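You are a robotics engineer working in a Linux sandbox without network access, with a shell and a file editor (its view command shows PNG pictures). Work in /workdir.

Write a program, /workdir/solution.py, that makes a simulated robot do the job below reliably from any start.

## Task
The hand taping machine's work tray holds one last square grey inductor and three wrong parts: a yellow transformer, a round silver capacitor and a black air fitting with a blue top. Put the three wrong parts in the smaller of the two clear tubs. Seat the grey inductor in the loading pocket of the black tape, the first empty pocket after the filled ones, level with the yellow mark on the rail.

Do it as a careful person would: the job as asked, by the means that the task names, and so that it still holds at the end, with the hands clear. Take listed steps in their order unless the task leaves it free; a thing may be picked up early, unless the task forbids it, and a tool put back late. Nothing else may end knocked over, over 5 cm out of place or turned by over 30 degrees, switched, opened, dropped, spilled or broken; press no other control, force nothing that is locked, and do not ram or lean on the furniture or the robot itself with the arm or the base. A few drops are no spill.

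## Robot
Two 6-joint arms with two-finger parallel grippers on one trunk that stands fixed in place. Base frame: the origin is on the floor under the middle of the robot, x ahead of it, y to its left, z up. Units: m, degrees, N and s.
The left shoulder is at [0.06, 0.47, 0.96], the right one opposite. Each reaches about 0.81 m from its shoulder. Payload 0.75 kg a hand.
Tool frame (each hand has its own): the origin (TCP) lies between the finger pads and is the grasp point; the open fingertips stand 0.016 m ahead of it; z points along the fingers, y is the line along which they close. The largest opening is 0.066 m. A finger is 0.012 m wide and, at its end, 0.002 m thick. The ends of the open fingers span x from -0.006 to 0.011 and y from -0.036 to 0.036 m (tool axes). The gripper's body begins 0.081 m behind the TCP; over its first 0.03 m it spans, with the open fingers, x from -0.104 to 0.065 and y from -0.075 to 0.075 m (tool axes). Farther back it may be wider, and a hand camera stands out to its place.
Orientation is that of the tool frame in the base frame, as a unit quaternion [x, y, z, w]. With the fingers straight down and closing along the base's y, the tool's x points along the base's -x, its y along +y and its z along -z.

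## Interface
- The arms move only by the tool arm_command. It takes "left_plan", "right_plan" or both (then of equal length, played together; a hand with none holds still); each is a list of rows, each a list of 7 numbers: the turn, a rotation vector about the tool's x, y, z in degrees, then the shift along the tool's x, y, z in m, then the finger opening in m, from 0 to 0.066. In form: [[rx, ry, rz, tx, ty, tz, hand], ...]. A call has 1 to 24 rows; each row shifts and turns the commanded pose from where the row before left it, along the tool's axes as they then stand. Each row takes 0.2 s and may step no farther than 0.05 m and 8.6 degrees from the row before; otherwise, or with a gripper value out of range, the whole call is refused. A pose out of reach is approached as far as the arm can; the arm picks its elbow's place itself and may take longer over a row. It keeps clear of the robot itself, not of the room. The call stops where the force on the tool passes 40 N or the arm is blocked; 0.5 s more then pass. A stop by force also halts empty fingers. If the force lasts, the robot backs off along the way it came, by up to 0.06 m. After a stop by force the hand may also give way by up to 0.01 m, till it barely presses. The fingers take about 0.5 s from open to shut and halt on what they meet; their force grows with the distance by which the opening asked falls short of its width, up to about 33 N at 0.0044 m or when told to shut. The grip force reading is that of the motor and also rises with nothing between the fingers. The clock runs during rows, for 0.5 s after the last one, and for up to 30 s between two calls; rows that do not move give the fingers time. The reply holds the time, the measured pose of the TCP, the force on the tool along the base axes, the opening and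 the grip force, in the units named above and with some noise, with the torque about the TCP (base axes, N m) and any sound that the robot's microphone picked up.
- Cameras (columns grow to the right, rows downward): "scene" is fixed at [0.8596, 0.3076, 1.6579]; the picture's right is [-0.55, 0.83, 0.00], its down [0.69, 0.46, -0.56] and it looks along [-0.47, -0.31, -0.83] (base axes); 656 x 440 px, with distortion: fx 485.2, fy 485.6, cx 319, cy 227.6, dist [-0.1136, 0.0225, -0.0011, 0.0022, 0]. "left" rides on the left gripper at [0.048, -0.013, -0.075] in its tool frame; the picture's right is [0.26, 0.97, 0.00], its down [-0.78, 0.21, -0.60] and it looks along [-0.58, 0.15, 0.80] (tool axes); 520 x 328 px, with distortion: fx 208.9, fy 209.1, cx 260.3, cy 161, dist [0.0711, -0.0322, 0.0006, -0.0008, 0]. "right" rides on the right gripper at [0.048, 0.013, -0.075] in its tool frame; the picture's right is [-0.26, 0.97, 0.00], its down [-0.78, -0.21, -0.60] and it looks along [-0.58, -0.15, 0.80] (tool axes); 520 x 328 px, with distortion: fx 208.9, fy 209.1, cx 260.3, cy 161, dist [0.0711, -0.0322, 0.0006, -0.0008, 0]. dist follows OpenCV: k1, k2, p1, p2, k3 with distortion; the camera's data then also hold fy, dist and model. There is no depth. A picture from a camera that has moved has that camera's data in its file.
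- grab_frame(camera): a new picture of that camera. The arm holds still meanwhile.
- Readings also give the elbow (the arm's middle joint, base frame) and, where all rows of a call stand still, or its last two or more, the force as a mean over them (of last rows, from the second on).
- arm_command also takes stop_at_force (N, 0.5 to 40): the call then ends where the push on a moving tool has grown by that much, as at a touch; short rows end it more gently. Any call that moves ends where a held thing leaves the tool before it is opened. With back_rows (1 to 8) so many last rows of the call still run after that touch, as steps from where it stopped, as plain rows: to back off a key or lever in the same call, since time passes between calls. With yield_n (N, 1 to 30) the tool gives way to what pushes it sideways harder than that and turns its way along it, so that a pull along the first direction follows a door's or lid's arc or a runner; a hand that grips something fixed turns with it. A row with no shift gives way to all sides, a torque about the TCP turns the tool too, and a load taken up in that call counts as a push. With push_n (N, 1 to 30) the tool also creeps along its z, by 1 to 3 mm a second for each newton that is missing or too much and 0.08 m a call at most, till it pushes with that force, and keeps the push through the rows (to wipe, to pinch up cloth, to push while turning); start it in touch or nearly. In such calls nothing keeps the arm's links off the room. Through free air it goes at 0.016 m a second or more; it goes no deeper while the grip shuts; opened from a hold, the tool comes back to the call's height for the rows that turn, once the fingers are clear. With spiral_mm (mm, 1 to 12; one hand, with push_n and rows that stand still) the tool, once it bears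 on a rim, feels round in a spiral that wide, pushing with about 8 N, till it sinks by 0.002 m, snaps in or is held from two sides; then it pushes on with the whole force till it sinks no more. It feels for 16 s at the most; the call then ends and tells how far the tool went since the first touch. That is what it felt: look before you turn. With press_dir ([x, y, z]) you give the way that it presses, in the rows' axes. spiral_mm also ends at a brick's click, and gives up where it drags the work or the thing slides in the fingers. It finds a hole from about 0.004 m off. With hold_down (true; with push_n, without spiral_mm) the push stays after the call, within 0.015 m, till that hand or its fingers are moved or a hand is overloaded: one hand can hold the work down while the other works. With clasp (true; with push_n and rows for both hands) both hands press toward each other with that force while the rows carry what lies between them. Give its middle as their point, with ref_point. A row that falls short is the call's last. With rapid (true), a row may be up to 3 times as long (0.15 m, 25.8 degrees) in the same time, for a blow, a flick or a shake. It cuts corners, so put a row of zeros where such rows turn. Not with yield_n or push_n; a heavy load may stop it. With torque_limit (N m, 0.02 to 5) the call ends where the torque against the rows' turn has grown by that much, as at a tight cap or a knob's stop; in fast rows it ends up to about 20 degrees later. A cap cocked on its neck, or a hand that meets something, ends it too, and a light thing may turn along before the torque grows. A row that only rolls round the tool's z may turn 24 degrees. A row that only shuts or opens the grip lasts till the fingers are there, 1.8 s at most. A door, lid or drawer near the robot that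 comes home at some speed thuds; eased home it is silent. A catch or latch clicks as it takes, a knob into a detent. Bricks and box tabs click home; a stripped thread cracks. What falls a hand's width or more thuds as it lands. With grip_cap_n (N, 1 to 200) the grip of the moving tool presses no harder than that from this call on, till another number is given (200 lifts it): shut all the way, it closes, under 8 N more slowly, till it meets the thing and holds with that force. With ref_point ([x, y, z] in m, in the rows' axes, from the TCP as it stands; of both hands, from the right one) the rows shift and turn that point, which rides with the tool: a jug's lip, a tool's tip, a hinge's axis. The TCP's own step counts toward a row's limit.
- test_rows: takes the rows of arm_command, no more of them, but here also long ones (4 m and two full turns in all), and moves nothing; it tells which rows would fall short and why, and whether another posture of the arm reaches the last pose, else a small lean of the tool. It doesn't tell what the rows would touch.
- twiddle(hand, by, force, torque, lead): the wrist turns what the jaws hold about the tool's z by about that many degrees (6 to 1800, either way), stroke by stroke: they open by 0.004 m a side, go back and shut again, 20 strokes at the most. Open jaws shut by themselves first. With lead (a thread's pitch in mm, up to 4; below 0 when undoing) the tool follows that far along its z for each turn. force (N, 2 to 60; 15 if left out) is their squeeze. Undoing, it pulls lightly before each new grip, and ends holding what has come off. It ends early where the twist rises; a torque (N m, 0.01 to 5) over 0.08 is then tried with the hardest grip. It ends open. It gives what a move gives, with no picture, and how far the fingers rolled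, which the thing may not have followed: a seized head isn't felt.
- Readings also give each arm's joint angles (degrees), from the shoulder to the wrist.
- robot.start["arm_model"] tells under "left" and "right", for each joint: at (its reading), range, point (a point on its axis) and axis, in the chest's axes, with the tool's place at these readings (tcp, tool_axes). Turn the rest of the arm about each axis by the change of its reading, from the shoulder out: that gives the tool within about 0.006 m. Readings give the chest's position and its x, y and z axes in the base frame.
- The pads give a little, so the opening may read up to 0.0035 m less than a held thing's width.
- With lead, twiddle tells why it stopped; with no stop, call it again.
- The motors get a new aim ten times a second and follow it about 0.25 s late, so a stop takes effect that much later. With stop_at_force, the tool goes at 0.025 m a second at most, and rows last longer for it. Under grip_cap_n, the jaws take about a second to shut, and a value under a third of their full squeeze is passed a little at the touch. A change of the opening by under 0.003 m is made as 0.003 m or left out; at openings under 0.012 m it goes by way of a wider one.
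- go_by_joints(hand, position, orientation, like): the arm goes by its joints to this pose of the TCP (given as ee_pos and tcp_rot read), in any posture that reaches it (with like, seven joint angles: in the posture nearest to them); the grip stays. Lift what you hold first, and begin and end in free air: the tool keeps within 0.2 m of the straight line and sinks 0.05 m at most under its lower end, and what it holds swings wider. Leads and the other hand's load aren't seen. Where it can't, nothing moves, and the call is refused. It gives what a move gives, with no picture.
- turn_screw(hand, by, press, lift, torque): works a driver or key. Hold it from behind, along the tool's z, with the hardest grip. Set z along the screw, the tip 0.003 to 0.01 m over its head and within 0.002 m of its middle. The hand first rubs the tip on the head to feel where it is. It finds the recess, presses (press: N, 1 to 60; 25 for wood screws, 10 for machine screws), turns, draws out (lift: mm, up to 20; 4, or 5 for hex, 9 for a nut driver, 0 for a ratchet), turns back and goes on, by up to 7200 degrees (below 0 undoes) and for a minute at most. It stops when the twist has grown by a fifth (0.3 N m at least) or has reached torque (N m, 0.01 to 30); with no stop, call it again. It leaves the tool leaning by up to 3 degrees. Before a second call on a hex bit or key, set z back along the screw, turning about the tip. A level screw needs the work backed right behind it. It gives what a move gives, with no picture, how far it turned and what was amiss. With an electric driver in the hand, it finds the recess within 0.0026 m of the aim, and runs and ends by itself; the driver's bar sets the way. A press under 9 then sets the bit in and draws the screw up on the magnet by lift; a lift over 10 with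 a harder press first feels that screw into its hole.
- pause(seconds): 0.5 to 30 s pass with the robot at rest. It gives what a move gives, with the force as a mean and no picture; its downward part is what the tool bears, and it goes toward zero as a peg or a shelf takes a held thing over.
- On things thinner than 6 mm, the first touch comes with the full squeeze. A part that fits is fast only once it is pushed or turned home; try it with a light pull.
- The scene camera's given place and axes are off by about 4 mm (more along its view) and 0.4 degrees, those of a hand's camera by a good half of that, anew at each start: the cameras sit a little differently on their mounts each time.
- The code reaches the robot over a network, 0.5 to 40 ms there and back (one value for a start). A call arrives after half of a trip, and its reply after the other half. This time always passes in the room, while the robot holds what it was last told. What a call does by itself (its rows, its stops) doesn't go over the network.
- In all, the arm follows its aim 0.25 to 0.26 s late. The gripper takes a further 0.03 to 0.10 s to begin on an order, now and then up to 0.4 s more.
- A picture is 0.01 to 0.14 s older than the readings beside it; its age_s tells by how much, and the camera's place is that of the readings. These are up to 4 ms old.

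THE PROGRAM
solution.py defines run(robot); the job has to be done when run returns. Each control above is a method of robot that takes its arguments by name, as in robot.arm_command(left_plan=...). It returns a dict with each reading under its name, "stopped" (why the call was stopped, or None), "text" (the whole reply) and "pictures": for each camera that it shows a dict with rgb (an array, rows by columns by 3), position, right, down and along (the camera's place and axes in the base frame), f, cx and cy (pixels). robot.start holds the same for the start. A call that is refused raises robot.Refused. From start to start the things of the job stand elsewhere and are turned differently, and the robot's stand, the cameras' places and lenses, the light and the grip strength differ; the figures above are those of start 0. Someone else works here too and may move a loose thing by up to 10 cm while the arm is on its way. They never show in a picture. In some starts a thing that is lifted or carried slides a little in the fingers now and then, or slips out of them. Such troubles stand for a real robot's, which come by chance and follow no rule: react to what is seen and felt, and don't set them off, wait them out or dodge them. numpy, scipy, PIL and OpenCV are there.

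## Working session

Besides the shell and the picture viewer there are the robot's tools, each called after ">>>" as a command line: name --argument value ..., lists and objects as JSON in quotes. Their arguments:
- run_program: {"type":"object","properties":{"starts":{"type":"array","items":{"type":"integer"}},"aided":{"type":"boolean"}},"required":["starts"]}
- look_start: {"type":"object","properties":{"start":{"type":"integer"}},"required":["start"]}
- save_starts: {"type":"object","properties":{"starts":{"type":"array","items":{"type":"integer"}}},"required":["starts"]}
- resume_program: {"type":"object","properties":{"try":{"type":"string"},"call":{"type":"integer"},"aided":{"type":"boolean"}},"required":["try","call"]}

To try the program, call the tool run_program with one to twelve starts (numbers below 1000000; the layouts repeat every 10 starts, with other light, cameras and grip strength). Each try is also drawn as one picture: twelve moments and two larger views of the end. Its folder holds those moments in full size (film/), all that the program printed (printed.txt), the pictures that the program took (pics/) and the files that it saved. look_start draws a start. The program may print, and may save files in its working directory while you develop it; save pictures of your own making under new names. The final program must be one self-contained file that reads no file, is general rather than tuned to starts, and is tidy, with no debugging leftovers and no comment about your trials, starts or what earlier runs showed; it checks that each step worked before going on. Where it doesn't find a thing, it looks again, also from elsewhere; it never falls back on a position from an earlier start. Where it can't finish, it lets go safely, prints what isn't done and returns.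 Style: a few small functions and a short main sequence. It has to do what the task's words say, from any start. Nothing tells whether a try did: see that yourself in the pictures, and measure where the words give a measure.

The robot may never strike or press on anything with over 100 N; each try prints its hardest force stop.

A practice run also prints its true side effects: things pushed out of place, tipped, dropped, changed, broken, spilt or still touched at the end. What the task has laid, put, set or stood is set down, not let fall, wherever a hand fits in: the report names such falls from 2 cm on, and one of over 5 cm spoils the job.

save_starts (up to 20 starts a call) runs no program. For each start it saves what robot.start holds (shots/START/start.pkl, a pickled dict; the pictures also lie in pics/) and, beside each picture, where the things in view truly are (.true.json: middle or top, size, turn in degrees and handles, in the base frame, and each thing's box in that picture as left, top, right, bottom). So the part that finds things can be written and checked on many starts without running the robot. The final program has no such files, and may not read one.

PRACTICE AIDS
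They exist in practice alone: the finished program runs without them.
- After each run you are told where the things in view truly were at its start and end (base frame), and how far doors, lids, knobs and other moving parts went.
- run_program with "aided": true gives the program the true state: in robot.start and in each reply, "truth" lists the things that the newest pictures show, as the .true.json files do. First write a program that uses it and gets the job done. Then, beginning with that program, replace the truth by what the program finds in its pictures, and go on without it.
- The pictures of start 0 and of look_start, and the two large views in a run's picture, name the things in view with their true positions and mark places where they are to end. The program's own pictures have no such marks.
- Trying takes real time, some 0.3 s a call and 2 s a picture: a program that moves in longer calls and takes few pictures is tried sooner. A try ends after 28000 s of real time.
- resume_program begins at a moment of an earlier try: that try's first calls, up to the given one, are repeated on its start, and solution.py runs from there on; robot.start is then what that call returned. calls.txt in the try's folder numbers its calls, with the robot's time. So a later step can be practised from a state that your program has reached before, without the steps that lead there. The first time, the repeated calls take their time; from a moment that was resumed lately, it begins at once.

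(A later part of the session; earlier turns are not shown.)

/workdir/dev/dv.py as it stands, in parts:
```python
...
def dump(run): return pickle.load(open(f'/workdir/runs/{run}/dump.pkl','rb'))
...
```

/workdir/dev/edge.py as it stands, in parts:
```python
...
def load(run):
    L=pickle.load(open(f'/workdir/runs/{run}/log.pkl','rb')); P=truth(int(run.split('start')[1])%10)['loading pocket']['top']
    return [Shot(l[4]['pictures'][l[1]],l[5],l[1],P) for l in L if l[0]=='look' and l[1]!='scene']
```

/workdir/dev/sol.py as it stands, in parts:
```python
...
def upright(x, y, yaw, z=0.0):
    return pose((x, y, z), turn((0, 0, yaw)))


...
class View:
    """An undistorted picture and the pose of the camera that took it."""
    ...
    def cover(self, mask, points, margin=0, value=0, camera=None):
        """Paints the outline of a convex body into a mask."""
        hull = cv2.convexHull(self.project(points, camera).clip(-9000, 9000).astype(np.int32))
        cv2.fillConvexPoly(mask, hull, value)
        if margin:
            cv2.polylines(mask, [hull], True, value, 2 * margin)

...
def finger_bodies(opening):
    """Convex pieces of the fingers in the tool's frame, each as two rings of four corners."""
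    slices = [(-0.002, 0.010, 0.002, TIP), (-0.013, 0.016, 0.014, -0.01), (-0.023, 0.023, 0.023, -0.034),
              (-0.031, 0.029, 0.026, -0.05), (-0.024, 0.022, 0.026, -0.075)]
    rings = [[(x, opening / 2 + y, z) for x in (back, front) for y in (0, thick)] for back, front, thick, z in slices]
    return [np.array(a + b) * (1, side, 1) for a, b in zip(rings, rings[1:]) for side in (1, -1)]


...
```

```bash
cd /workdir && cat dev/src/d_plan.py dev/src/e_job.py
```

```text
# ---------------------------------------------------------------- planning

def block(x0, x1, y0, y1, top):
    return (x0 + x1) / 2, (y0 + y1) / 2, 0, (x1 - x0) / 2, (y1 - y0) / 2, top


MACHINE_BLOCKS = [block(TRAY_FAR, TRAY_FAR + 0.006, TRAY_RIGHT, TRAY_LEFT, WALL_Z),
                  block(SIDE_WALL_NEAR, TRAY_FAR, TRAY_RIGHT - 0.006, TRAY_RIGHT, WALL_Z),
                  block(0.028, 0.036, -0.33, 0.6, 0.816),  # rails
                  block(-0.038, -0.028, -0.33, 0.6, 0.816),
                  block(0.037, 0.056, -0.012, 0.012, 0.828),  # sensor
                  block(-0.13, -0.04, -0.23, -0.11, 0.80),  # feed button
                  block(-0.06, 0.4, 0.26, 0.6, 0.89),  # hoses
                  block(-0.06, 0.4, 0.31, 0.6, 1.3)]  # sealing station


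def clearance(points, blocks):
    """The least distance of each set of points from blocks (x, y, yaw, half sizes, top)."""
    x, y, z = np.moveaxis(points.astype(np.float32), -1, 0)
    least = np.inf
    for bx, by, yaw, hx, hy, top in np.array(blocks, np.float32):
        c, s = np.cos(yaw), np.sin(yaw)
        gaps = abs(c * (x - bx) + s * (y - by)) - hx, abs(c * (y - by) - s * (x - bx)) - hy, z - top
        least = np.minimum(least, sum(gap.clip(0) ** 2 for gap in gaps).min(-1))
    return np.sqrt(least)


def pointing(heading, tilt, lean=0.0):
    """The tool's rotation with the fingers tilted from straight down toward a heading."""
    angles = np.stack(np.broadcast_arrays(heading, -tilt, lean), -1)
    return Rotation.from_euler("ZYX", angles).as_matrix() @ np.diag([-1, 1, -1])


def heading_of(T):
    return np.arctan2(-T[1, 0], -T[0, 0])


def tilt_of(T):
    return np.arcsin(-T[2, 0])


class Goal:
    """Where a part is to stand: spots for its underside with a cost each, and the yaw it needs."""

    def __init__(self, name, spots, cost=0.0, yaw=None, period=np.pi / 2, leans=(0,)):
        self.name, self.spots, self.yaw, self.period, self.leans = name, np.reshape(spots, (-1, 3)), yaw, period, leans
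        self.cost = cost + np.zeros(len(self.spots))


def best_hold(arm, part, goal, blocks, play, tilts=(0, np.inf)):
    """The cheapest way to hold a part at a goal: its cost, the tool's pose and the spot.

    The fingers open by play more than the part; the hand's tilt had best lie between the two tilts.
    """
    outward, step = goal.spots[0, :2] - arm.shoulder[:2], np.radians(7.5)
    azimuth, yaw = np.arctan2(outward[1], outward[0]), goal.yaw or 0.0
    headings = yaw + step * round((azimuth - yaw) / step) + span(10 * step, step)
    heading, tilt, lean = grid(headings, np.radians(np.arange(0, 51, 3.3)), np.radians(goal.leans)).T
    awkward = (tilt / 0.5) ** 4 + (heading - azimuth) ** 2 + (lean / 0.12) ** 2
    awkward += ((tilt - tilt.clip(*tilts)) / 0.12) ** 2
    if goal.yaw is not None:
        awkward += (wrapped(heading - yaw, goal.period) / 0.12) ** 2

    tips = 0.0045 + 0.005 * np.sin(tilt)
    beyond = (part.size[2] - tips) / 2 * np.tan(tilt)
    rotation = pointing(heading, tilt, lean)
    offset = np.c_[beyond * np.cos(heading), beyond * np.sin(heading), tips] - rotation @ (PAD_X, 0, TIP)
    reach, bend = arm.posture(goal.spots[:, None] + offset, rotation[:, :, 2])
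    cost = goal.cost[:, None] + awkward + ((reach - 0.57).clip(0) / 0.012) ** 2 + ((0.5 - bend).clip(0) / 0.15) ** 2
    spots, ways = np.nonzero((reach < arm.REACH) & (bend > 0.15) & np.isfinite(cost))

    best, hand, order = (np.inf, None, None), arm.outline(part.size[0] + play), cost[spots, ways].argsort()
    for k in range(0, len(order), 400):
        spot, way = spots[order[k:k + 400]], ways[order[k:k + 400]]
        if cost[spot[0], way[0]] >= best[0]:
            break
        poses = pose(goal.spots[spot] + offset[way], rotation[way])
        gap = clearance(carry(poses, hand[::5]), blocks)
        gap[gap > 0.003] = clearance(carry(poses[gap > 0.003], hand), blocks)
        total = cost[spot, way] + np.where(gap > 0.003, ((0.011 - gap).clip(0) / 0.002) ** 2, np.inf)
        if total.min() < best[0]:
            best = total.min(), poses[total.argmin()], goal.spots[spot[total.argmin()]]
    return best


def raised(T, height):
    return pose((0, 0, max(0.0, height - T[2, 3]))) @ T


def route(arm, goal, points, blocks):
    """Waypoints to a pose: up, across at the lowest height that is clear, and down."""
    for height in np.arange(0.84, 1.1, 0.01):
        ends = [arm.within_reach(raised(T, height)) for T in (arm.tool, goal)]
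        if clearance(carry(np.array([ends[0], *line(*ends, 0.008)]), points), blocks).min() > 0.016:
            break
    return *ends, arm.within_reach(goal)


# ---------------------------------------------------------------- the job

def describe(arm, T): return "h%.0f t%.0f l%.0f r%.3f" % (*(Rotation.from_matrix(T[:3, :3] @ np.diag([-1, 1, -1])).as_euler("ZYX", degrees=True) * (1, -1, 1)), arm.posture(T[:3, 3], T[:3, 2])[0])  #DEV
class Unfinished(Exception):
    pass


class Cell:
    """The two arms, and what is known of the things on the tray."""
    LOOKOUTS = {"left": [(-0.03, 0.11, 1.0, 0, 0), (-0.02, -0.06, 1.03, -20, 12),
                         (0.04, 0.12, 1.03, -10, 22), (0.08, 0.0, 1.02, -25, 32)],
                "right": [(-0.03, -0.12, 1.0, 20, 0), (0.0, -0.24, 1.03, 5, 14),
                          (0.06, -0.14, 1.02, 30, 30), (0.10, -0.26, 1.02, 10, 30)]}

    def __init__(self, robot):
        self.arms = []
        self.parts = make_parts()
        self.small_tub = Tub("small tub", (0.073, 0.048), (0.079, 0.054), 0.060)
        self.large_tub = Tub("large tub", (0.094, 0.061), (0.099, 0.066), 0.045)
        self.tubs = self.small_tub, self.large_tub
        machine = locate_machine(View(robot.start["pictures"]["scene"]))
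        self.arms = [Arm(robot, side, machine) for side in self.LOOKOUTS]

    def blocks(self, but=None):
        tubs = [wall for tub in self.tubs if tub.pose is not None for wall in tub.blocks()]
        parts = [part.block() for part in self.parts if part is not but and part.pose is not None]
        return MACHINE_BLOCKS + tubs + parts

    def floor(self, points):
        """The points, lowered onto the tray or onto the bottom of the tub that they are in."""
        points = np.c_[points[:, :2], np.full(len(points), TRAY_Z)]
        for tub in self.tubs:
            points[tub.contains(points), 2] += 0.004
        return points

    def travel(self, arm, goal, held=None):
        """Takes an arm to a pose in free air, after the other one has made way."""
        for other in self.arms:
            if other is not arm:
                self.park(other)
        return self.go(arm, goal, held)

    def go(self, arm, goal, held=None):
        points = arm.outline(max(arm.width, arm.opening))
        if held:
            points = np.vstack([points, carry(held.in_hand, held.corners())])
        return arm.move(*route(arm, goal, points, self.blocks(held)), step=0.015 if held else 0.025)

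    def park(self, arm):
        x, y = arm.shoulder[:2] + (0.21, -0.12 if arm.side == "left" else 0.12)
        rest = pose((x, y, 1.05), pointing(0.0, 0.0))
        if np.linalg.norm(arm.tool[:3, 3] - rest[:3, 3]) > 0.05:
            self.go(arm, rest)

    def lookouts(self, arm):
        for x, y, z, heading, tilt in self.LOOKOUTS[arm.side]:
            self.travel(arm, pose((x, y, z), pointing(*np.radians([heading, tilt]))))
            yield arm.photograph()

    def survey(self):
        views = []
        for arm in self.arms:
            shots = list(self.lookouts(arm))
            arm.calibrate(shots)
            views += [arm.register(*shot) for shot in shots]
        self.find_tubs(views)
        self.find_parts(views)

    def look(self, arm):
        return arm.register(*arm.photograph())

    def tub_goal(self):
        spots = grid(span(0.056, 0.007), span(0.035, 0.007), (0.003, 0.009, 0.015, 0.028))
        return Goal("small tub", carry(self.small_tub.pose, spots + (0, 0, 0.004)), (spots[:, 2] / 0.004) ** 2,
                    leans=(-20, -10, 0, 10, 20))

    def pocket_goal(self):
        return Goal("pocket", (0, 0, POCKET_Z + 0.005), yaw=0.0)

    def relay_goal(self, part, taker):
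        """Free spots within reach of both arms, each with what it costs the taker to go on from it."""
        blocks = self.blocks(part)
        spots = self.floor(grid(np.arange(TRAY_NEAR + 0.02, TRAY_FAR, 0.015),
                                np.arange(TRAY_RIGHT + 0.03, TRAY_LEFT, 0.015)))
        spots = spots[np.argsort(sum(np.linalg.norm(spots - arm.shoulder, axis=1) ** 4 for arm in self.arms))]
        spots = spots[clearance(spots[:, None], blocks) > 0.025][:50]
        cost = [best_hold(taker, part, Goal("relay", spot), blocks, PLAY)[0] for spot in spots]
        return Goal("relay", spots + (0, 0, 0.002), np.array(cost))

    def placing(self, arm, part, goal, tilts=(0, np.inf), heading=None):
        """The best way to set a part down; taken at a heading, it is turned no more than it has to be."""
        blocks = self.blocks(part)
        room = clearance(goal.spots[:, None], blocks) - 0.013
        crowded = np.where(room > 0, ((0.008 - room).clip(0) / 0.004) ** 2, np.inf)
        goal = copy.copy(goal)
        goal.cost = goal.cost + crowded
        if goal.yaw is not None and heading is not None:
            goal.yaw, goal.period = heading - wrapped(yaw_of(part.pose) - goal.yaw, goal.period), 2 * np.pi
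        return best_hold(arm, part, goal, blocks, 0.006, tilts)

    def grasping(self, arm, part, least_tilt=0.0):
        here = Goal(part.name, part.pose[:3, 3], yaw=yaw_of(part.pose) if part.square else None)
        return best_hold(arm, part, here, self.blocks(part), PLAY, (least_tilt, np.inf))

    def choose(self, part, goal):
        """The arm for a part, its grasp, and the goal: the given one, or a spot where the other arm goes on."""
        arms = sorted(self.arms, key=lambda arm: self.grasping(arm, part)[0])
        for arm in arms:
            if self.grasping(arm, part)[1] is not None:
                place = self.placing(arm, part, goal)[1]
                if place is not None:
                    return arm, self.grasping(arm, part, tilt_of(place))[1], goal
        relay = self.relay_goal(part, arms[1])
        place = self.placing(arms[0], part, relay)[1]
        grasp = None if place is None else self.grasping(arms[0], part, tilt_of(place))[1]
        if grasp is None:
            raise Unfinished(f"no hand can take the {part.name} to the {goal.name}")
        return arms[0], grasp, relay

    def pick(self, arm, part, grasp):
        """Takes up a part; False if it has moved away or is not in the fingers."""
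        note("pick", arm.side, part.name, describe(arm, grasp))  #DEV
        planned, relative = part.pose, np.linalg.inv(part.pose) @ grasp
        arm.opening = part.size[0] + PLAY
        self.travel(arm, pose((0, 0, 0.07)) @ grasp)
        for height in (0.025, 0.0):
            if not self.track(part, self.look(arm)) or np.linalg.norm(part.pose[:3, 3] - planned[:3, 3]) > 0.006:
                return False
            grasp = pose(part.pose[:3, 3] - planned[:3, 3]) @ planned @ relative
            arm.settle(pose((0, 0, height)) @ grasp, 0.002 + height / 5)
        self.look(arm)  #DEV
        arm.grip(0.0)
        if part.square:
            part.pose = part.pose @ upright(0, 0, wrapped(heading_of(arm.tool) - yaw_of(part.pose), np.pi / 2))
        part.in_hand = np.linalg.inv(arm.tool) @ part.pose
        part.in_hand[1, 3] = 0
        note("  gripped", round(arm.width * 1e3, 1))  #DEV
        lifted = arm.move(arm.within_reach(pose((0, 0, 0.03)) @ arm.tool), step=0.008)
        self.look(arm)  #DEV
        if lifted and arm.width > 0.01:
            return True
        arm.grip(part.size[0] + PLAY)
        part.pose = None
        return False

    def put(self, arm, part, goal):
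        """Sets the held part down at the goal, and leaves it."""
        tilt = tilt_of(arm.tool)
        least, place, spot = self.placing(arm, part, goal, (tilt, tilt), heading_of(arm.tool))
        corners = carry(place @ part.in_hand, part.corners())
        place = pose(spot - (*corners.mean(0)[:2], corners[:, 2].min())) @ place
        note("put", arm.side, part.name, goal.name, spot, "cost", float(least), describe(arm, place))  #DEV
        part.pose = None
        if self.travel(arm, pose((0, 0, 0.035)) @ place, part):
            self.look(arm)
            arm.settle(pose((0, 0, 0.012)) @ place, 0.004)
            arm.settle(place)
            self.look(arm)  #DEV
        part.pose = upright(*spot[:2], yaw_of(arm.tool @ part.in_hand), self.floor(spot[None])[0, 2])
        arm.grip(max(arm.width, part.size[0]) + 0.01)
        arm.move(arm.within_reach(pose((0, 0, 0.06)) @ arm.tool), step=0.01)
        arm.grip(0.05)
        self.track(part, self.look(arm))
        note("  now at", part.pose[:3, 3])  #DEV

    def deliver(self, part, make_goal, arrived):
        for _ in range(8):
            if part.pose is None:
                self.search(part)
            if arrived(part):
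                return
            arm, grasp, goal = self.choose(part, make_goal())
            if self.pick(arm, part, grasp):
                self.put(arm, part, goal)
        raise Unfinished(f"the {part.name} did not get to its place")

    def in_small_tub(self, part):
        return self.small_tub.contains(part.pose[None, :3, 3])[0]

    def in_pocket(self, part):
        return abs(part.pose[:2, 3]).max() < 0.007


def run(robot):
    cell = Cell(robot)
    try:
        cell.survey()
        *wrong_parts, inductor = cell.parts
        for part in wrong_parts:
            cell.deliver(part, cell.tub_goal, cell.in_small_tub)
        cell.deliver(inductor, cell.pocket_goal, cell.in_pocket)
    except Unfinished as reason:
        print("Not done:", reason)
    for arm in cell.arms:
        cell.park(arm)
```

```bash
cd /workdir && cat dev/hooks.py dev/build.py dev/show.sh dev/dv.py dev/ed.py dev/geo.py dev/u10.py dev/u6.py
```

```text
"""dev-only: logging and truth overrides"""
import pickle, numpy as np, sol
from sol import *
class Proxy:
    def __init__(s,robot):
        s._r=robot; s.start=robot.start; s.Refused=robot.Refused; s.log=[]; s.truth={}; s.see(robot.start)
    def see(s,r):
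        s.fresh={t['name'].replace('far hand taper ',''):t for t in r.get('truth',[])}; s.truth.update(s.fresh)
    def __getattr__(s,n):
        def f(**k):
            r=getattr(s._r,n)(**k); s.see(r); s.log.append((n,k,r)); return r
        return f
def tpose(R,name):
    t=R.truth[name]; P=np.array([*R.truth['loading pocket']['top'][:2],0]); c=np.array(t['centre'])-P
    return upright(c[0],c[1],np.radians(t.get('yaw',0)),t['foot_top_z'][0])
def install(robot,aided):
    R=Proxy(robot); views=R.views=[]
    reg=Arm.register
    def register(arm,view,camera):
        v=reg(arm,view,camera)
        views.append(dict(side=arm.side,pic=view.pic,pose=v.pose,tool=v.pose@np.linalg.inv(arm.in_hand(arm.error)),width=view.width,error=arm.error.copy(),truth=view.truth,call=view.call,opening=view.opening)); return v
    Arm.register=register
    ph=Arm.photograph
    def photograph(arm):
        v,c=ph(arm); v.pic=R.log[-1][2]['pictures'][arm.side]; v.truth=dict(R.truth); v.call=len(R.log); v.width=arm.width; v.opening=arm.opening; return v,c
    Arm.photograph=photograph
    if aided:
        def find_tubs(c,views): c.small_tub.pose=tpose(R,'reject tub'); c.large_tub.pose=tpose(R,'inductor feed tub')
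        def find_parts(c,views):
            for p in c.parts: p.pose=tpose(R,p.name)
        def track(c,p,view):
            p.pose=tpose(R,p.name); find_tubs(c,None); return True
        def search(c,p):
            R.grab_frame(camera='scene'); track(c,p,None)
        Cell.find_tubs,Cell.find_parts,Cell.track,Cell.search=find_tubs,find_parts,track,search
    return R
def main(robot,aided):
    R=install(robot,aided)
    try: sol.run(R)
    finally:
        pickle.dump(dict(start=R.start,log=R.log,views=R.views),open('dump.pkl','wb'))
import glob,re,sys
src=''.join(open(f).read() for f in sorted(glob.glob('/workdir/dev/src/[a-z]_*.py')))
open('/workdir/dev/sol.py','w').write(src)
if 'final' in sys.argv:
    open('/workdir/solution.py','w').write(''.join(l for l in src.splitlines(True) if '#DEV' not in l))
#!/bin/bash
for r in "$@"; do echo "== $r"; cut -c1-170 /workdir/runs/$r/notes.txt | tr '\n' '~' | sed 's/~  / /g; s/settle //g; s/, /,/g' | tr '~' '\n'; done
import numpy as np, cv2
from mont import montage
def draw(view,pts,scale=2,crop=True,color=(0,255,0),im=None,pad=25):
    if im is None: im=cv2.resize(view.rgb.clip(0,255).astype(np.uint8)[...,::-1],None,fx=scale,fy=scale,interpolation=cv2.INTER_CUBIC)
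    uv=(view.project(pts)+.5)*scale-.5
    for p in uv:
        if abs(p).max()<5000: cv2.circle(im,tuple(int(x) for x in p.round()),1,color,-1)
    if crop:
        lo=np.maximum(uv.min(0)-pad,0).astype(int); hi=(uv.max(0)+pad).astype(int); im=im[lo[1]:hi[1],lo[0]:hi[0]]
    return im
import pickle
def dump(run): return pickle.load(open(f'/workdir/runs/{run}/dump.pkl','rb'))
def bgr(v): return v['pic']['rgb'][...,::-1]
def sub(f,*pairs):
    f='/workdir/dev/src/'+f; s=open(f).read()
    for a,b in zip(pairs[::2],pairs[1::2]):
        assert a in s,(f,a); s=s.replace(a,b)
    open(f,'w').write(s)
def between(f,a,b,new):
    f='/workdir/dev/src/'+f; s=open(f).read(); i=s.index(a); j=len(s) if b is None else s.index(b,i+1)
    open(f,'w').write(s[:i]+new+s[j:])
import numpy as np, cv2, pickle, json
from scipy.spatial.transform import Rotation as Rot
def axes(p):
    M=np.array([p['right'],p['down'],p['along']]).T
    u,s,vt=np.linalg.svd(M); return u@vt
def K(p): return np.array([[p['f'],0,p['cx']],[0,p['fy'],p['cy']],[0,0,1.]])
def proj(p,X,R=None,t=None):
    R=axes(p) if R is None else R; t=np.array(p['position']) if t is None else t
    c=(np.asarray(X,float)-t)@R
    x,y=c[...,0]/c[...,2],c[...,1]/c[...,2]; r2=x*x+y*y; k1,k2,p1,p2,_=p['dist']
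    d=1+k1*r2+k2*r2*r2
    return np.stack([p['f']*(x*d+2*p1*x*y+p2*(r2+2*x*x))+p['cx'],p['fy']*(y*d+p1*(r2+2*y*y)+2*p2*x*y)+p['cy']],-1)
def ray(p,uv,R=None):
    R=axes(p) if R is None else R
    n=cv2.undistortPointsIter(np.asarray(uv,float).reshape(-1,1,2),K(p),np.array(p['dist'],float),None,None,(3,30,1e-9)).reshape(-1,2)
    return np.c_[n,np.ones(len(n))]@R.T
def onplane(p,uv,z,R=None,t=None):
    d=ray(p,uv,R); t=np.array(p['position']) if t is None else t
    return t+d*((z-t[2])/d[:,2:])
def ortho(p,z,x0,x1,y0,y1,res=0.001,R=None,t=None):
    X,Y=np.meshgrid(np.arange(x0,x1,res),np.arange(y0,y1,res),indexing='ij')
    uv=proj(p,np.stack([X,Y,np.full_like(X,z)],-1),R,t).astype(np.float32)
    return cv2.remap(p['rgb'],uv[...,0],uv[...,1],cv2.INTER_CUBIC)
def truth(i):
    d={}
    for c in ('left','right','scene'):
        for t in json.load(open(f'/workdir/shots/{i}/pics/000_{c}.true.json'))['things']: d[t['name'].replace('far hand taper ','')]=t
    return d
def start(i): return pickle.load(open(f'/workdir/shots/{i}/start.pkl','rb'))
from sol import *
import pickle,sys
np.set_printoptions(precision=1,suppress=True,linewidth=200)
for run in sys.argv[1:]:
    D=pickle.load(open(f'/workdir/runs/{run}/dump.pkl','rb')); print(run)
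    for v in D['views'][8:]:
        T=v['truth']; P=np.array([*T['loading pocket']['top'][:2],0]); tool=v['tool']
        n=min(('transformer','capacitor','air fitting','inductor'),key=lambda n:np.linalg.norm(T[n]['centre']-P-tool[:3,3]))
        c=np.array(T[n]['centre'])-P; d=tool[:3,:3].T@(c-tool[:3,3])-(PAD_X,0,TIP)
        if np.linalg.norm(d)<.018: print(v['call'],v['side'][0],n[:5],'w%.1f'%(v['width']*1e3),'inhand',d*1e3,'at',c*1e3,'yaw %.0f'%((T[n].get('yaw',0)-np.degrees(yaw_of(tool))+45)%90-45),'tilt',T[n].get('tilt'),'tool t%.0f'%np.degrees(tilt_of(tool)),'tub',(np.array(T['reject tub']['centre'])-P)[:2]*1e3)
from sol import *
import geo,hooks,time,sol
class Fk:
    Refused=Exception
    def __init__(s,st): s.start=st
for i in range(10):
    st=geo.start(i); T=geo.truth(i); R=Fk(st); R.truth=T; P=T['loading pocket']['top']
    sol.locate_machine=lambda v: upright(P[0],P[1],0)
    c=Cell(R); c.small_tub.pose=hooks.tpose(R,'reject tub'); c.large_tub.pose=hooks.tpose(R,'inductor feed tub')
    for p in c.parts: p.pose=hooks.tpose(R,p.name)
    t=time.time(); out=[]
    for p in c.parts:
        for leg in range(3):
            g0=c.pocket_goal() if p.name=='inductor' else c.tub_goal()
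            arm,G,g=c.choose(p,g0); tilt=tilt_of(G); l,Q,spot=c.placing(arm,p,g,(tilt,tilt),heading_of(G))
            p.pose=upright(*spot[:2],yaw_of(Q),c.floor(spot[None])[0,2])
            out.append(f"{p.name[:3]} {arm.side[0]} {describe(arm,G)[:-10]}>{g.name[0]} {l:.0f} {describe(arm,Q)[:-7]} g{(spot[2]-p.pose[2,3])*1e3:.0f}")
            if g is g0: break
    print(i,' | '.join(out),f'{time.time()-t:.0f}s')
```

```bash
cd /workdir && dev/show.sh 008_start13 008_start10 008_start14 008_start21; ls runs/008_start13 runs/008_start13/pics | head -40
```

```text
== 008_start13
left cal [-0.1,-0.2,0.3,2.9,-1.3,0.4] [-2.6,7.7,1.8,-2.6,-0.1,1.5] 782 680
right cal [-0.1,0.1,0.3,-2.4,2.2,1.8] [-3.3,8.3,2.1,0.8,-2.4,1.7] 418 330
pick right transformer h47 t30 l0 r0.464 [0.7,-0.9,-2.3]
pick right transformer h-38 t36 l0 r0.556 [1.2,0.1,1.9] [1.3,-0.6,0.6] gripped 21.1
put right transformer small tub [0.266,-0.192,0.815] cost 30.134 h8 t43 l10 r0.594 [-2.0,1.5,0.7] [1.8,-1.2,-5.0]
STOPPED stopped in row 3 (right hand): the force on the tool passed its limit at 40 N (the readings are from after the [0.262,-0.195,0.836] 0.021 [-1.0,0.2,-3.0]
STOPPED stopped in row 1 (right hand): the force on the tool passed its limit at 40 N (the readings are from after the [0.263,-0.196,0.836] 0.021 [0.1,-1.2,-3.2]
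STOPPED stopped in row 3 (right hand): the force on the tool passed its limit at 40 N (the readings are from after the [0.261,-0.198,0.837] 0.032 now at [0.263,-0.196,0.8]
pick right capacitor h45 t26 l0 r0.520
STOPPED stopped in row 3 (right hand): the force on the tool passed its limit at 40 N (the readings are from after the [0.256,-0.201,0.842] 0.031 [0.2,-1.2,-1.6]
pick right capacitor h113 t20 l0 r0.550 [-0.1,-0.4,-0.8] [-1.4,-1.1,1.8] [-0.3,1.4,1.8] [0.3,1.3,1.3] gripped 18.3
put right capacitor small tub [0.158,-0.211,0.803] cost 0.808 h45 t20 l0 r0.571 [-2.9,6.0,3.7] [-3.7,5.7,2.3] [-4.0,5.5,2.2] [-1.3,5.8,8.5] [-1.4,5.5,4.7] [-2.4,4.7,-0.3] now at [0.153,-0.244,0.796]
pick right capacitor h-15 t23 l-0 r0.568 [-0.8,-0.7,-2.6] [1.5,1.5,1.6] [-1.1,-0.2,-3.3] [-1.7,-1.2,-0.8] gripped 15.4
put right capacitor small tub [0.239,-0.238,0.809] cost 11.503 h68 t26 l-10 r0.589 [4.3,1.1,3.5] [-3.1,-1.3,-6.4] [1.3,3.0,7.8] [-0.5,3.2,1.3] [0.1,-2.9,1.3] [1.0,-2.0,-0.9] now at [0.249,-0.238,0.8]
pick left air fitting h30 t20 l-0 r0.392 [0.7,-2.8,0.8] [-1.3,0.1,-1.1] gripped 16.1
put left air fitting relay [0.08,-0.162,0.798] cost 0.331 h-52 t20 l0 r0.563 [2.2,1.3,3.8] [-3.0,3.4,-8.9] [2.0,0.6,3.1] [-0.7,-1.7,0.1] now at [0.08,-0.168,0.796]
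pick right air fitting h53 t23 l0 r0.533 [-1.3,1.0,1.2] [0.5,-0.7,-0.2] gripped 16.5
put right air fitting small tub [0.227,-0.212,0.809] cost 20.139 h-7 t23 l20 r0.586 [-4.9,-1.9,-4.6] [0.7,2.5,3.9] [-1.5,-0.2,-3.3] [2.9,-0.6,4.1] [-2.6,-1.2,-8.9] [0.8,-0.2,6.0] now at [0.229,-0.204,0.8]
pick left inductor h-76 t30 l0 r0.549 [-0.4,1.1,-0.3] [-1.5,1.5,-1.1] [0.7,-0.5,0.1] gripped 16.9
put left inductor pocket [0.0,0.0,0.807] cost 1.903 h-90 t26 l0 r0.403 [1.1,1.1,-1.7] [1.2,1.2,0.3] now at [-0.002,0.003,0.802]
== 008_start10
left cal [1.2,0.7,-0.5,-3.5,0.1,1.7] [-2.7,-2.5,2.2,-2.6,-0.3,2.8] 672 623
right cal [0.2,0.1,-0.1,-1.4,0.3,-1.0] [-5.1,1.8,1.6,-0.8,-3.6,3.4] 464 378
pick right transformer h8 t26 l-0 r0.544 [-0.8,-1.7,0.2]
pick right transformer h8 t26 l-0 r0.498 [0.9,1.0,-0.6] [2.3,-1.6,0.7] [-2.5,2.0,-1.2] [0.8,-1.1,0.1] gripped 16.8
put right transformer small tub [0.236,-0.241,0.803] cost 13.548 h68 t26 l-10 r0.593 [1.1,-1.4,-1.4] [0.5,2.6,0.9] [1.8,-0.6,0.1] now at [0.236,-0.241,0.8]
pick right capacitor h0 t36 l0 r0.460 [0.4,-1.0,-0.7] [-0.8,0.6,-0.5] gripped 20.1
put right capacitor small tub [0.242,-0.192,0.803] cost 15.541 h60 t43 l0 r0.592 [-2.5,-1.5,-6.9] [-0.3,2.2,-0.0] [-0.1,-1.7,0.6] now at [0.243,-0.193,0.8]
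pick left air fitting h-82 t20 l-0 r0.536 [-0.5,2.2,-0.5] [0.0,2.7,-2.2] [-0.6,-0.8,-2.9] [-0.9,1.2,-0.4] gripped 16.2
put left air fitting relay [0.08,-0.177,0.798] cost 0.299 h-52 t20 l0 r0.570 [-3.7,0.1,-4.5] [2.1,-0.7,1.8] [-2.8,-1.4,0.5] [2.2,2.2,0.5] [-0.6,-1.8,0.6] now at [0.078,-0.18,0.796]
pick right air fitting h45 t20 l0 r0.541 [2.1,-1.5,0.8] [-1.9,1.8,0.9] [1.6,-1.2,-0.5] [-1.3,0.4,-0.6] gripped 16.2
put right air fitting small tub [0.214,-0.213,0.809] cost 24.838 h-7 t20 l20 r0.592 [-0.5,-0.5,-2.1] [-2.0,0.6,-2.9] [-0.7,-1.0,-4.2] [1.1,-0.4,4.5] now at [0.226,-0.166,0.796]
pick left inductor h-76 t26 l-0 r0.541 [-0.0,2.1,0.8] [-1.0,2.1,-2.8] [-0.4,0.3,-1.4] gripped 17.1
put left inductor pocket [0.0,0.0,0.807] cost 1.487 h-90 t23 l-0 r0.406 [-0.8,2.0,0.2] [-1.7,1.7,-3.2] [-0.7,1.3,-2.4] [3.6,-3.1,3.7] now at [0.004,-0.001,0.802]
== 008_start14
left cal [0.1,-0.3,0.2,1.3,0.3,0.3] [2.7,2.4,0.3,1.7,0.0,-1.5] 719 653
right cal [0.0,0.3,-0.1,-1.2,1.4,3.0] [-0.2,3.1,2.4,2.3,0.7,-3.5] 478 378
pick right transformer h87 t26 l-0 r0.526 [0.4,1.4,1.1]
pick right transformer h-1 t30 l0 r0.534 [0.2,0.7,0.6] [-0.6,-1.4,-1.7] [0.7,-0.9,-2.7] [-0.7,1.2,0.2] gripped 20.9
put right transformer small tub [0.203,-0.175,0.803] cost 4.295 h75 t33 l0 r0.581 [0.0,1.5,-1.4] [-0.2,0.0,1.7] now at [0.205,-0.176,0.8]
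pick right capacitor h15 t30 l-0 r0.461 [-0.4,2.2,-1.0] [0.8,0.1,0.9] gripped 15.4
put right capacitor small tub [0.239,-0.177,0.803] cost 8.461 h8 t30 l10 r0.589 [0.9,2.9,0.8] [-1.4,-0.9,-4.1] [-0.7,1.0,3.5] [0.3,-0.1,0.6] now at [0.239,-0.177,0.8]
pick left air fitting h38 t26 l0 r0.500 [0.3,0.1,0.6] [0.9,1.0,0.9] gripped 16.2
put left air fitting relay [0.08,-0.177,0.798] cost 1.625 h-52 t30 l0 r0.577 [-1.4,-1.3,-0.4] [0.4,0.8,1.3] now at [0.081,-0.176,0.796]
pick right air fitting h45 t13 l0 r0.530 [1.4,0.2,0.5] [-2.0,1.7,-0.5] [0.9,-2.4,-1.1] [-0.0,1.0,0.7] gripped 16.2
put right air fitting small tub [0.196,-0.202,0.809] cost 13.883 h75 t13 l-10 r0.591 [0.3,1.3,1.0] [0.1,1.3,-0.3] now at [0.19,-0.2,0.8]
pick left inductor h-76 t30 l0 r0.557 [-1.3,-0.7,0.4] [-1.8,-1.6,2.8] [0.6,1.5,-1.9] [-1.2,-0.8,-1.0] gripped 17.0
put left inductor pocket [0.0,0.0,0.807] cost 1.812 h-90 t26 l0 r0.426 [-2.4,-0.4,1.2] [-0.6,-0.0,-0.8] now at [-0.002,0.002,0.802]
== 008_start21
left cal [-0.1,0.2,0.2,0.0,0.7,1.9] [4.0,-5.0,3.0,1.3,-2.5,-3.7] 735 681
right cal [-1.1,0.1,-0.4,3.3,-1.2,-1.4] [-5.9,-6.1,0.8,-0.3,-0.6,-5.8] 508 420
pick right transformer h17 t36 l-0 r0.570 [1.0,-0.6,-1.3] [0.6,0.8,1.4] gripped 20.8
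put right transformer small tub [0.215,-0.147,0.815] cost 38.469 h0 t40 l20 r0.594 [-0.1,3.6,-1.2] [-0.4,-0.6,-2.0] [-1.1,-0.5,-4.8] [-1.1,-0.5,-3.7]
STOPPED stopped in row 2 (right hand): the force on the tool passed its limit at 40 N (the readings are from after the [0.213,-0.151,0.844] 0.032 now at [0.221,-0.143,0.8]
pick right capacitor h0 t40 l0 r0.470 [-1.7,2.0,2.2] [0.1,-1.3,-1.9] [0.7,-0.8,-1.3] gripped 15.6
put right capacitor small tub [0.23,-0.167,0.815] cost 48.15 h0 t50 l10 r0.593 [0.1,-0.9,-0.3] [0.9,0.0,0.2] now at [0.232,-0.165,0.799]
pick left air fitting h-60 t26 l-0 r0.479 [2.7,0.9,-0.0] [0.9,0.0,-0.9] gripped 16.2
put left air fitting small tub [0.203,-0.183,0.828] cost 65.783 h-22 t40 l-10 r0.593 [0.3,-2.6,2.8] [-0.2,-0.6,-0.6] now at [0.275,-0.164,0.798]
pick left inductor h-76 t30 l0 r0.551 [0.3,1.6,-0.4] [0.1,-0.1,-3.0] [0.8,-0.6,-0.5] gripped 16.8
put left inductor pocket [0.0,0.0,0.807] cost 1.934 h-90 t26 l0 r0.396 [2.7,2.0,0.2] [-0.3,-0.2,-1.1] now at [-0.003,0.002,0.802]
runs/008_start13:
calls.txt
dump.pkl
film
film.png
notes.txt
pics
printed.txt
solution.py

runs/008_start13/pics:
000_left.json
000_left.png
000_right.json
000_right.png
000_scene.json
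000_scene.png
004_left.json
004_left.png
007_left.json
007_left.png
009_left.json
009_left.png
012_left.json
012_left.png
017_right.json
017_right.png
019_right.json
019_right.png
022_right.json
022_right.png
024_right.json
024_right.png
027_right.json
027_right.png
029_right.json
029_right.png
032_right.json
032_right.png
034_right.json
```

```bash
cd /workdir && cat > dev/v1.py <<'E'
import pickle,sys,numpy as np
np.set_printoptions(precision=1,suppress=True,linewidth=220)
run,a,b=sys.argv[1],int(sys.argv[2]),int(sys.argv[3])
D=pickle.load(open(f'/workdir/runs/{run}/dump.pkl','rb'))
for i,(n,k,r) in enumerate(D['log'],1):
    if a<=i<=b:
        s='left' if 'left_plan' in k else 'right' if 'right_plan' in k else k.get('camera')
        if n=='grab_frame':
            t={x['name'].replace('far hand taper ',''):x for x in r.get('truth',[])}
            print(i,'pic',s,{m[:6]:(np.array(t[m]['centre'])*1e3).round().tolist() for m in ('reject tub',) if m in t});continue
        print(i,s[0],len(k[s+'_plan']),'pos',np.array(r[s+'_ee_pos'])*1e3,'F',np.array(r[s+'_ft_force']),'q',np.array(r[s+'_joint angles']),'w%.1f'%(r[s+'_width']*1e3),'STOP' if r['stopped'] else '')
E
python3 dev/v1.py 008_start13 36 75; python3 - <<'E'
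import pickle
D=pickle.load(open('/workdir/runs/008_start13/dump.pkl','rb'))
for n,k,r in D['log']:
    if r['stopped']: print(r['stopped']); break
E
cat runs/008_start13/printed.txt
```

```text
36 r 4 pos [649.6 -34.  840.4] F [10.3  9.3  2.9] q [ 39.4  66.2   0.   32.6 -17.4  38.1  37.4] w20.8 
37 r 3 pos [646.9 -32.7 842.6] F [-23.7 -20.5   0.3] q [ 39.4  65.5   0.   33.3 -16.   38.1  36.2] w20.8 STOP
38 r 1 pos [647.9 -34.1 842.2] F [-22.6 -19.6   0.6] q [ 39.4  65.4   0.   33.9 -17.2  37.5  36.8] w20.8 STOP
39 pic right {'reject': [635.0, -24.0, 826.0]}
40 r 2 pos [648.8 -33.5 842.8] F [12.5 10.9  2. ] q [ 39.4  65.5   0.   33.6 -17.2  37.5  36.8] w31.8 
41 r 10 pos [646.  -35.7 843.3] F [-27.3 -22.8   2.4] q [ 39.4  64.6   0.   35.  -17.1  37.8  36.8] w31.8 STOP
42 r 2 pos [646.6 -35.7 843.8] F [-9.  -7.4  2.9] q [ 39.4  64.7   0.   34.7 -17.4  37.9  37. ] w49.8 
43 pic right {'reject': [634.0, -28.0, 826.0]}
44 r 16 pos [641.5 -39.  847.4] F [-20.8 -19.    2.3] q [ 39.4  62.8   0.   37.2 -16.7  38.4  36.1] w30.7 STOP
45 pic right {'reject': [633.0, -29.0, 826.0]}
46 r 24 pos [549.2 -56.4 846.6] F [13.   9.5 -4.9] q [40.1 45.2  0.  67.3  0.7 34.5  2.3] w30.7 
47 r 13 pos [520.  -60.4 848. ] F [16.1 10.5 -3.6] q [40.7 41.7  0.  72.4  5.2 36.6 -7.4] w30.7 
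48 pic right {'reject': [530.0, -43.0, 826.0]}
49 r 23 pos [477.6 -65.6 892.7] F [5.1 3.  5.9] q [ 37.   45.1   0.   55.   22.1  72.8 -81.2] w30.7 
50 pic right {'reject': [528.0, -44.0, 826.0]}
51 r 11 pos [475.2 -68.5 845.5] F [4.  3.7 4.9] q [ 37.   47.    0.   60.7  22.8  65.7 -84.2] w30.7 
52 pic right {'reject': [528.0, -44.0, 826.0]}
53 r 6 pos [473.8 -69.2 823.1] F [-0.3 -1.8  7.1] q [ 37.   48.4   0.   62.5  23.4  62.6 -85. ] w30.7 
54 r 1 pos [474.9 -66.8 823.2] F [-18.7 -14.5   3.4] q [ 37.   48.7   0.   62.1  24.   62.5 -85.7] w30.7 
55 r 1 pos [475.5 -66.8 822.7] F [-14.5 -10.7   3.8] q [ 37.1  48.8   0.   61.7  23.6  62.7 -85.5] w30.9 
56 pic right {'reject': [530.0, -41.0, 826.0]}
57 r 2 pos [476.  -66.9 822.9] F [-10.   -7.3   4.3] q [ 37.2  48.9   0.   61.6  23.2  62.7 -84.9] w18.3 
58 r 7 pos [474.6 -68.9 842.9] F [ 1.4  1.5 -9.7] q [ 37.1  47.3   0.   60.4  22.3  66.1 -83.5] w18.3 
59 pic right {'reject': [526.0, -44.0, 843.0]}
60 r 24 pos [527.  -49.1 907.3] F [-18.7 -15.   -2.6] q [ 39.   46.3   0.   50.1  10.9  62.7 -27.5] w18.3 
61 r 14 pos [542.3 -41.  871.6] F [4.2 6.9 5.6] q [40.4 51.2  0.  47.6  4.7 58.3 -8.4] w18.3 
62 pic right {'reject': [595.0, -74.0, 870.0]}
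63 r 7 pos [544.  -41.2 846.7] F [ 3.  10.3  6.9] q [40.4 52.8  0.  49.6  4.4 54.5 -7. ] w18.4 
64 r 2 pos [543.3 -41.4 845.3] F [-18.1  -4.3   4. ] q [40.4 52.8  0.  49.7  4.7 54.5 -7.9] w18.4 
65 r 2 pos [543.  -41.6 845.2] F [-2.7 11.5  5.9] q [40.4 52.9  0.  49.5  4.8 54.9 -7.7] w18.4 
66 r 4 pos [545.7 -41.5 839.6] F [-7.8  9.7 11. ] q [40.3 53.3  0.  50.1  4.6 53.2 -7.3] w18.7 
67 r 3 pos [545.7 -41.8 835.8] F [-0.1 17.8 11.7] q [40.3 53.6  0.  50.1  4.6 53.  -7.6] w19.1 
68 r 2 pos [544.7 -42.6 830.7] F [13.  32.3 10.6] q [40.3 53.9  0.  50.6  4.6 52.6 -7.6] w20.4 
69 pic right {'reject': [592.0, -73.0, 840.0]}
70 r 2 pos [556.1 -65.  823.7] F [1.4 9.6 9.8] q [38.3 54.   0.  51.1  3.7 53.4 -6.2] w29.8 
71 r 10 pos [563.4 -81.4 865.5] F [-1.8 -1.1 -8.5] q [36.9 52.1  0.  46.2  2.9 62.5 -5.6] w30.4 
72 r 2 pos [563.8 -81.  868.3] F [-3.1 -1.8 -7.7] q [36.9 51.9  0.  46.1  2.9 62.6 -5.6] w50.4 
73 pic right {'reject': [616.0, -74.0, 826.0]}
74 r 18 pos [537.6 -77.9 892.4] F [4.7 3.5 5.7] q [ 44.9  49.8   0.   46.2 -18.4  70.1  62.6] w31.3 
75 pic right {'reject': [618.0, -74.0, 826.0]}
stopped in row 3 (right hand): the force on the tool passed its limit at 40 N (the readings are from after the stop); the commanded pose is now the measured one
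```

View /workdir/runs/008_start13/film.png

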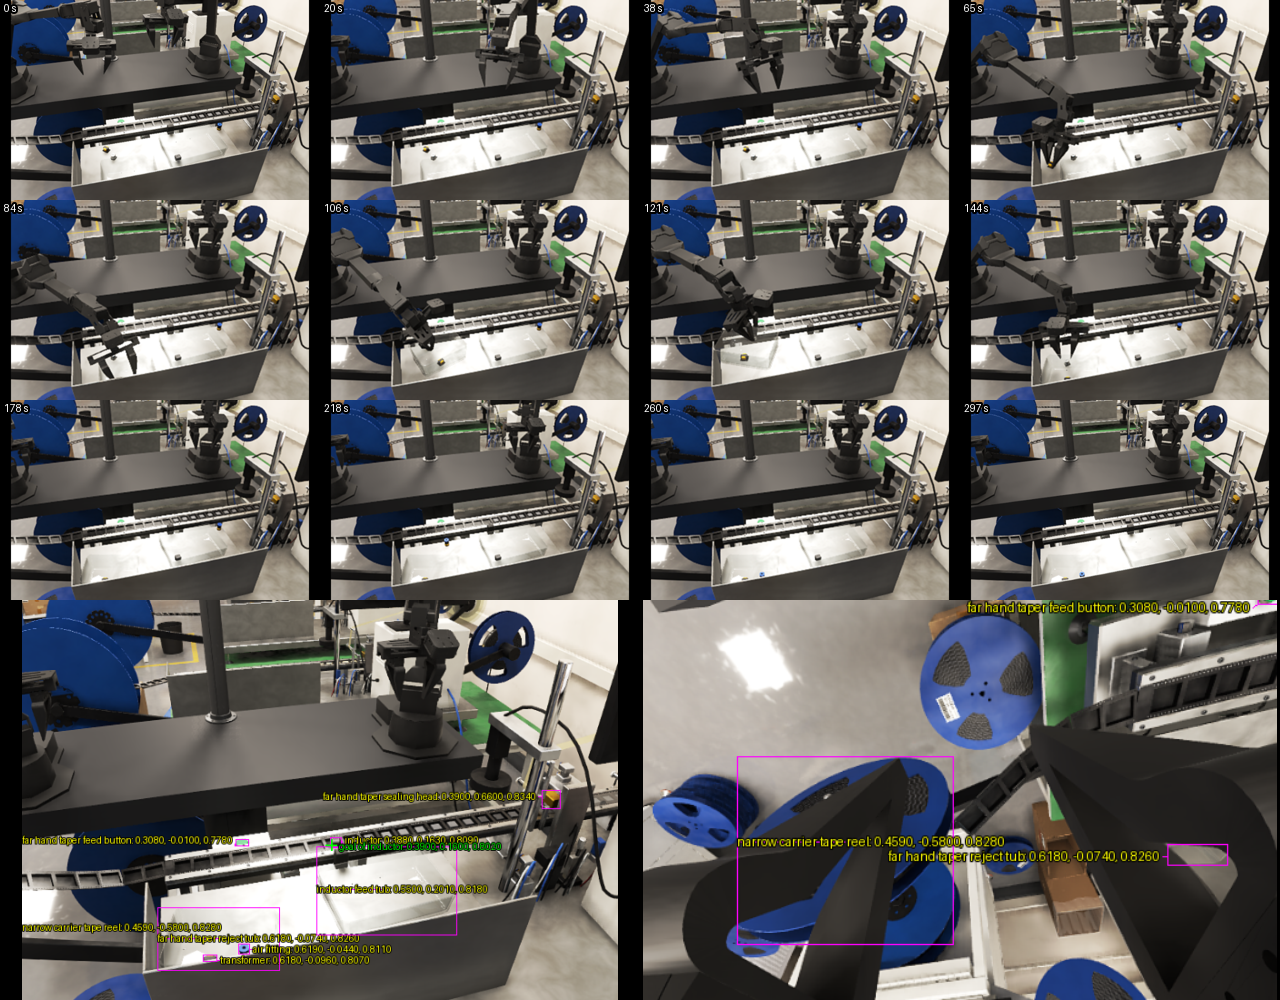

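```bash
cd /workdir/dev && cat mont.py; cat > off.py <<'E'
"""offline helpers: views with truth"""
import pickle, numpy as np, cv2, sol, glob
from sol import *
RUNS=sorted(r.split('/')[-2] for r in glob.glob('/workdir/runs/*/dump.pkl') if int(r.split('/')[-2][:3])>=6)
def load(run): return pickle.load(open(f'/workdir/runs/{run}/dump.pkl','rb'))
def mk(v):
    w=View(v['pic']); w.pose=v['pose']; w.tool=v['tool']; w.width=v['width']; w.truth=v['truth']; w.side=v['side']; w.call=v['call']
    cam=np.linalg.inv(v['tool'])@v['pose']
    for b in finger_bodies(v['width']): w.cover(w.free,b,3,camera=cam)
    return w
def tp(T,name):
    t=T[name]; P=np.array([*T['loading pocket']['top'][:2],0]); c=np.array(t['centre'])-P
    return upright(c[0],c[1],np.radians(t.get('yaw',0)),t['foot_top_z'][0])
def img(w): return np.ascontiguousarray(w.rgb.clip(0,255).astype(np.uint8)[...,::-1])
E
python3 - <<'E'
from off import *
from mont import montage
print(RUNS)
D=load('008_start13')
ims=[v['pic']['rgb'][...,::-1] for v in D['views'][:8]]
cv2.imwrite('/tmp/a.png',np.vstack([np.hstack(ims[k:k+2]) for k in (0,2,4,6)]))
for r in RUNS:
    T=load(r)['views'][7]['truth']; print(r,[ (n[:4],(tp(T,n)[:2,3]*1e3).round().tolist(),round(T[n].get('yaw',0))) for n in ('reject tub','inductor feed tub')])
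E
```

```text
import sys, cv2, numpy as np
def montage(files,out,cols=2,scale=1.7):
    ims=[]
    for f in files:
        im=cv2.imread(f) if isinstance(f,str) else f
        ims.append(im)
    h=max(i.shape[0] for i in ims); w=max(i.shape[1] for i in ims)
    T=[]
    for f,im in zip(files,ims):
        t=np.zeros((h,w,3),np.uint8); t[:im.shape[0],:im.shape[1]]=im
        t=cv2.resize(t,None,fx=scale,fy=scale,interpolation=cv2.INTER_CUBIC)
        if isinstance(f,str): cv2.putText(t,'/'.join(f.split('/')[-3:]).replace('/pics',''),(4,14),0,0.5,(0,0,255),1)
        T.append(t)
    while len(T)%cols: T.append(np.zeros_like(T[0]))
    cv2.imwrite(out,np.vstack([np.hstack(T[i:i+cols]) for i in range(0,len(T),cols)]))
if __name__=='__main__':
    montage(sys.argv[4:],sys.argv[1],int(sys.argv[2]),float(sys.argv[3]))
['006_start5', '007_start1', '007_start5', '007_start8', '008_start10', '008_start12', '008_start13', '008_start14', '008_start16', '008_start17', '008_start19', '008_start21']
006_start5 [('reje', [215.0, -225.0], -93), ('indu', [130.0, 0.0], -86)]
007_start1 [('reje', [230.0, -167.0], -177), ('indu', [160.0, 20.0], -86)]
007_start5 [('reje', [215.0, -225.0], -93), ('indu', [130.0, 0.0], -86)]
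007_start8 [('reje', [231.0, -200.0], 84), ('indu', [160.0, 33.0], -86)]
008_start10 [('reje', [226.0, -224.0], -106), ('indu', [124.0, 0.0], -86)]
008_start12 [('reje', [221.0, -246.0], 171), ('indu', [123.0, 0.0], -86)]
008_start13 [('reje', [245.0, -184.0], -93), ('indu', [160.0, 41.0], -86)]
008_start14 [('reje', [220.0, -194.0], 165), ('indu', [123.0, 0.0], -86)]
008_start16 [('reje', [245.0, -191.0], -93), ('indu', [160.0, 34.0], -86)]
008_start17 [('reje', [216.0, -225.0], -93), ('indu', [131.0, 0.0], -86)]
008_start19 [('reje', [255.0, -214.0], 84), ('indu', [160.0, 42.0], -86)]
008_start21 [('reje', [230.0, -167.0], -177), ('indu', [160.0, 20.0], -86)]
```

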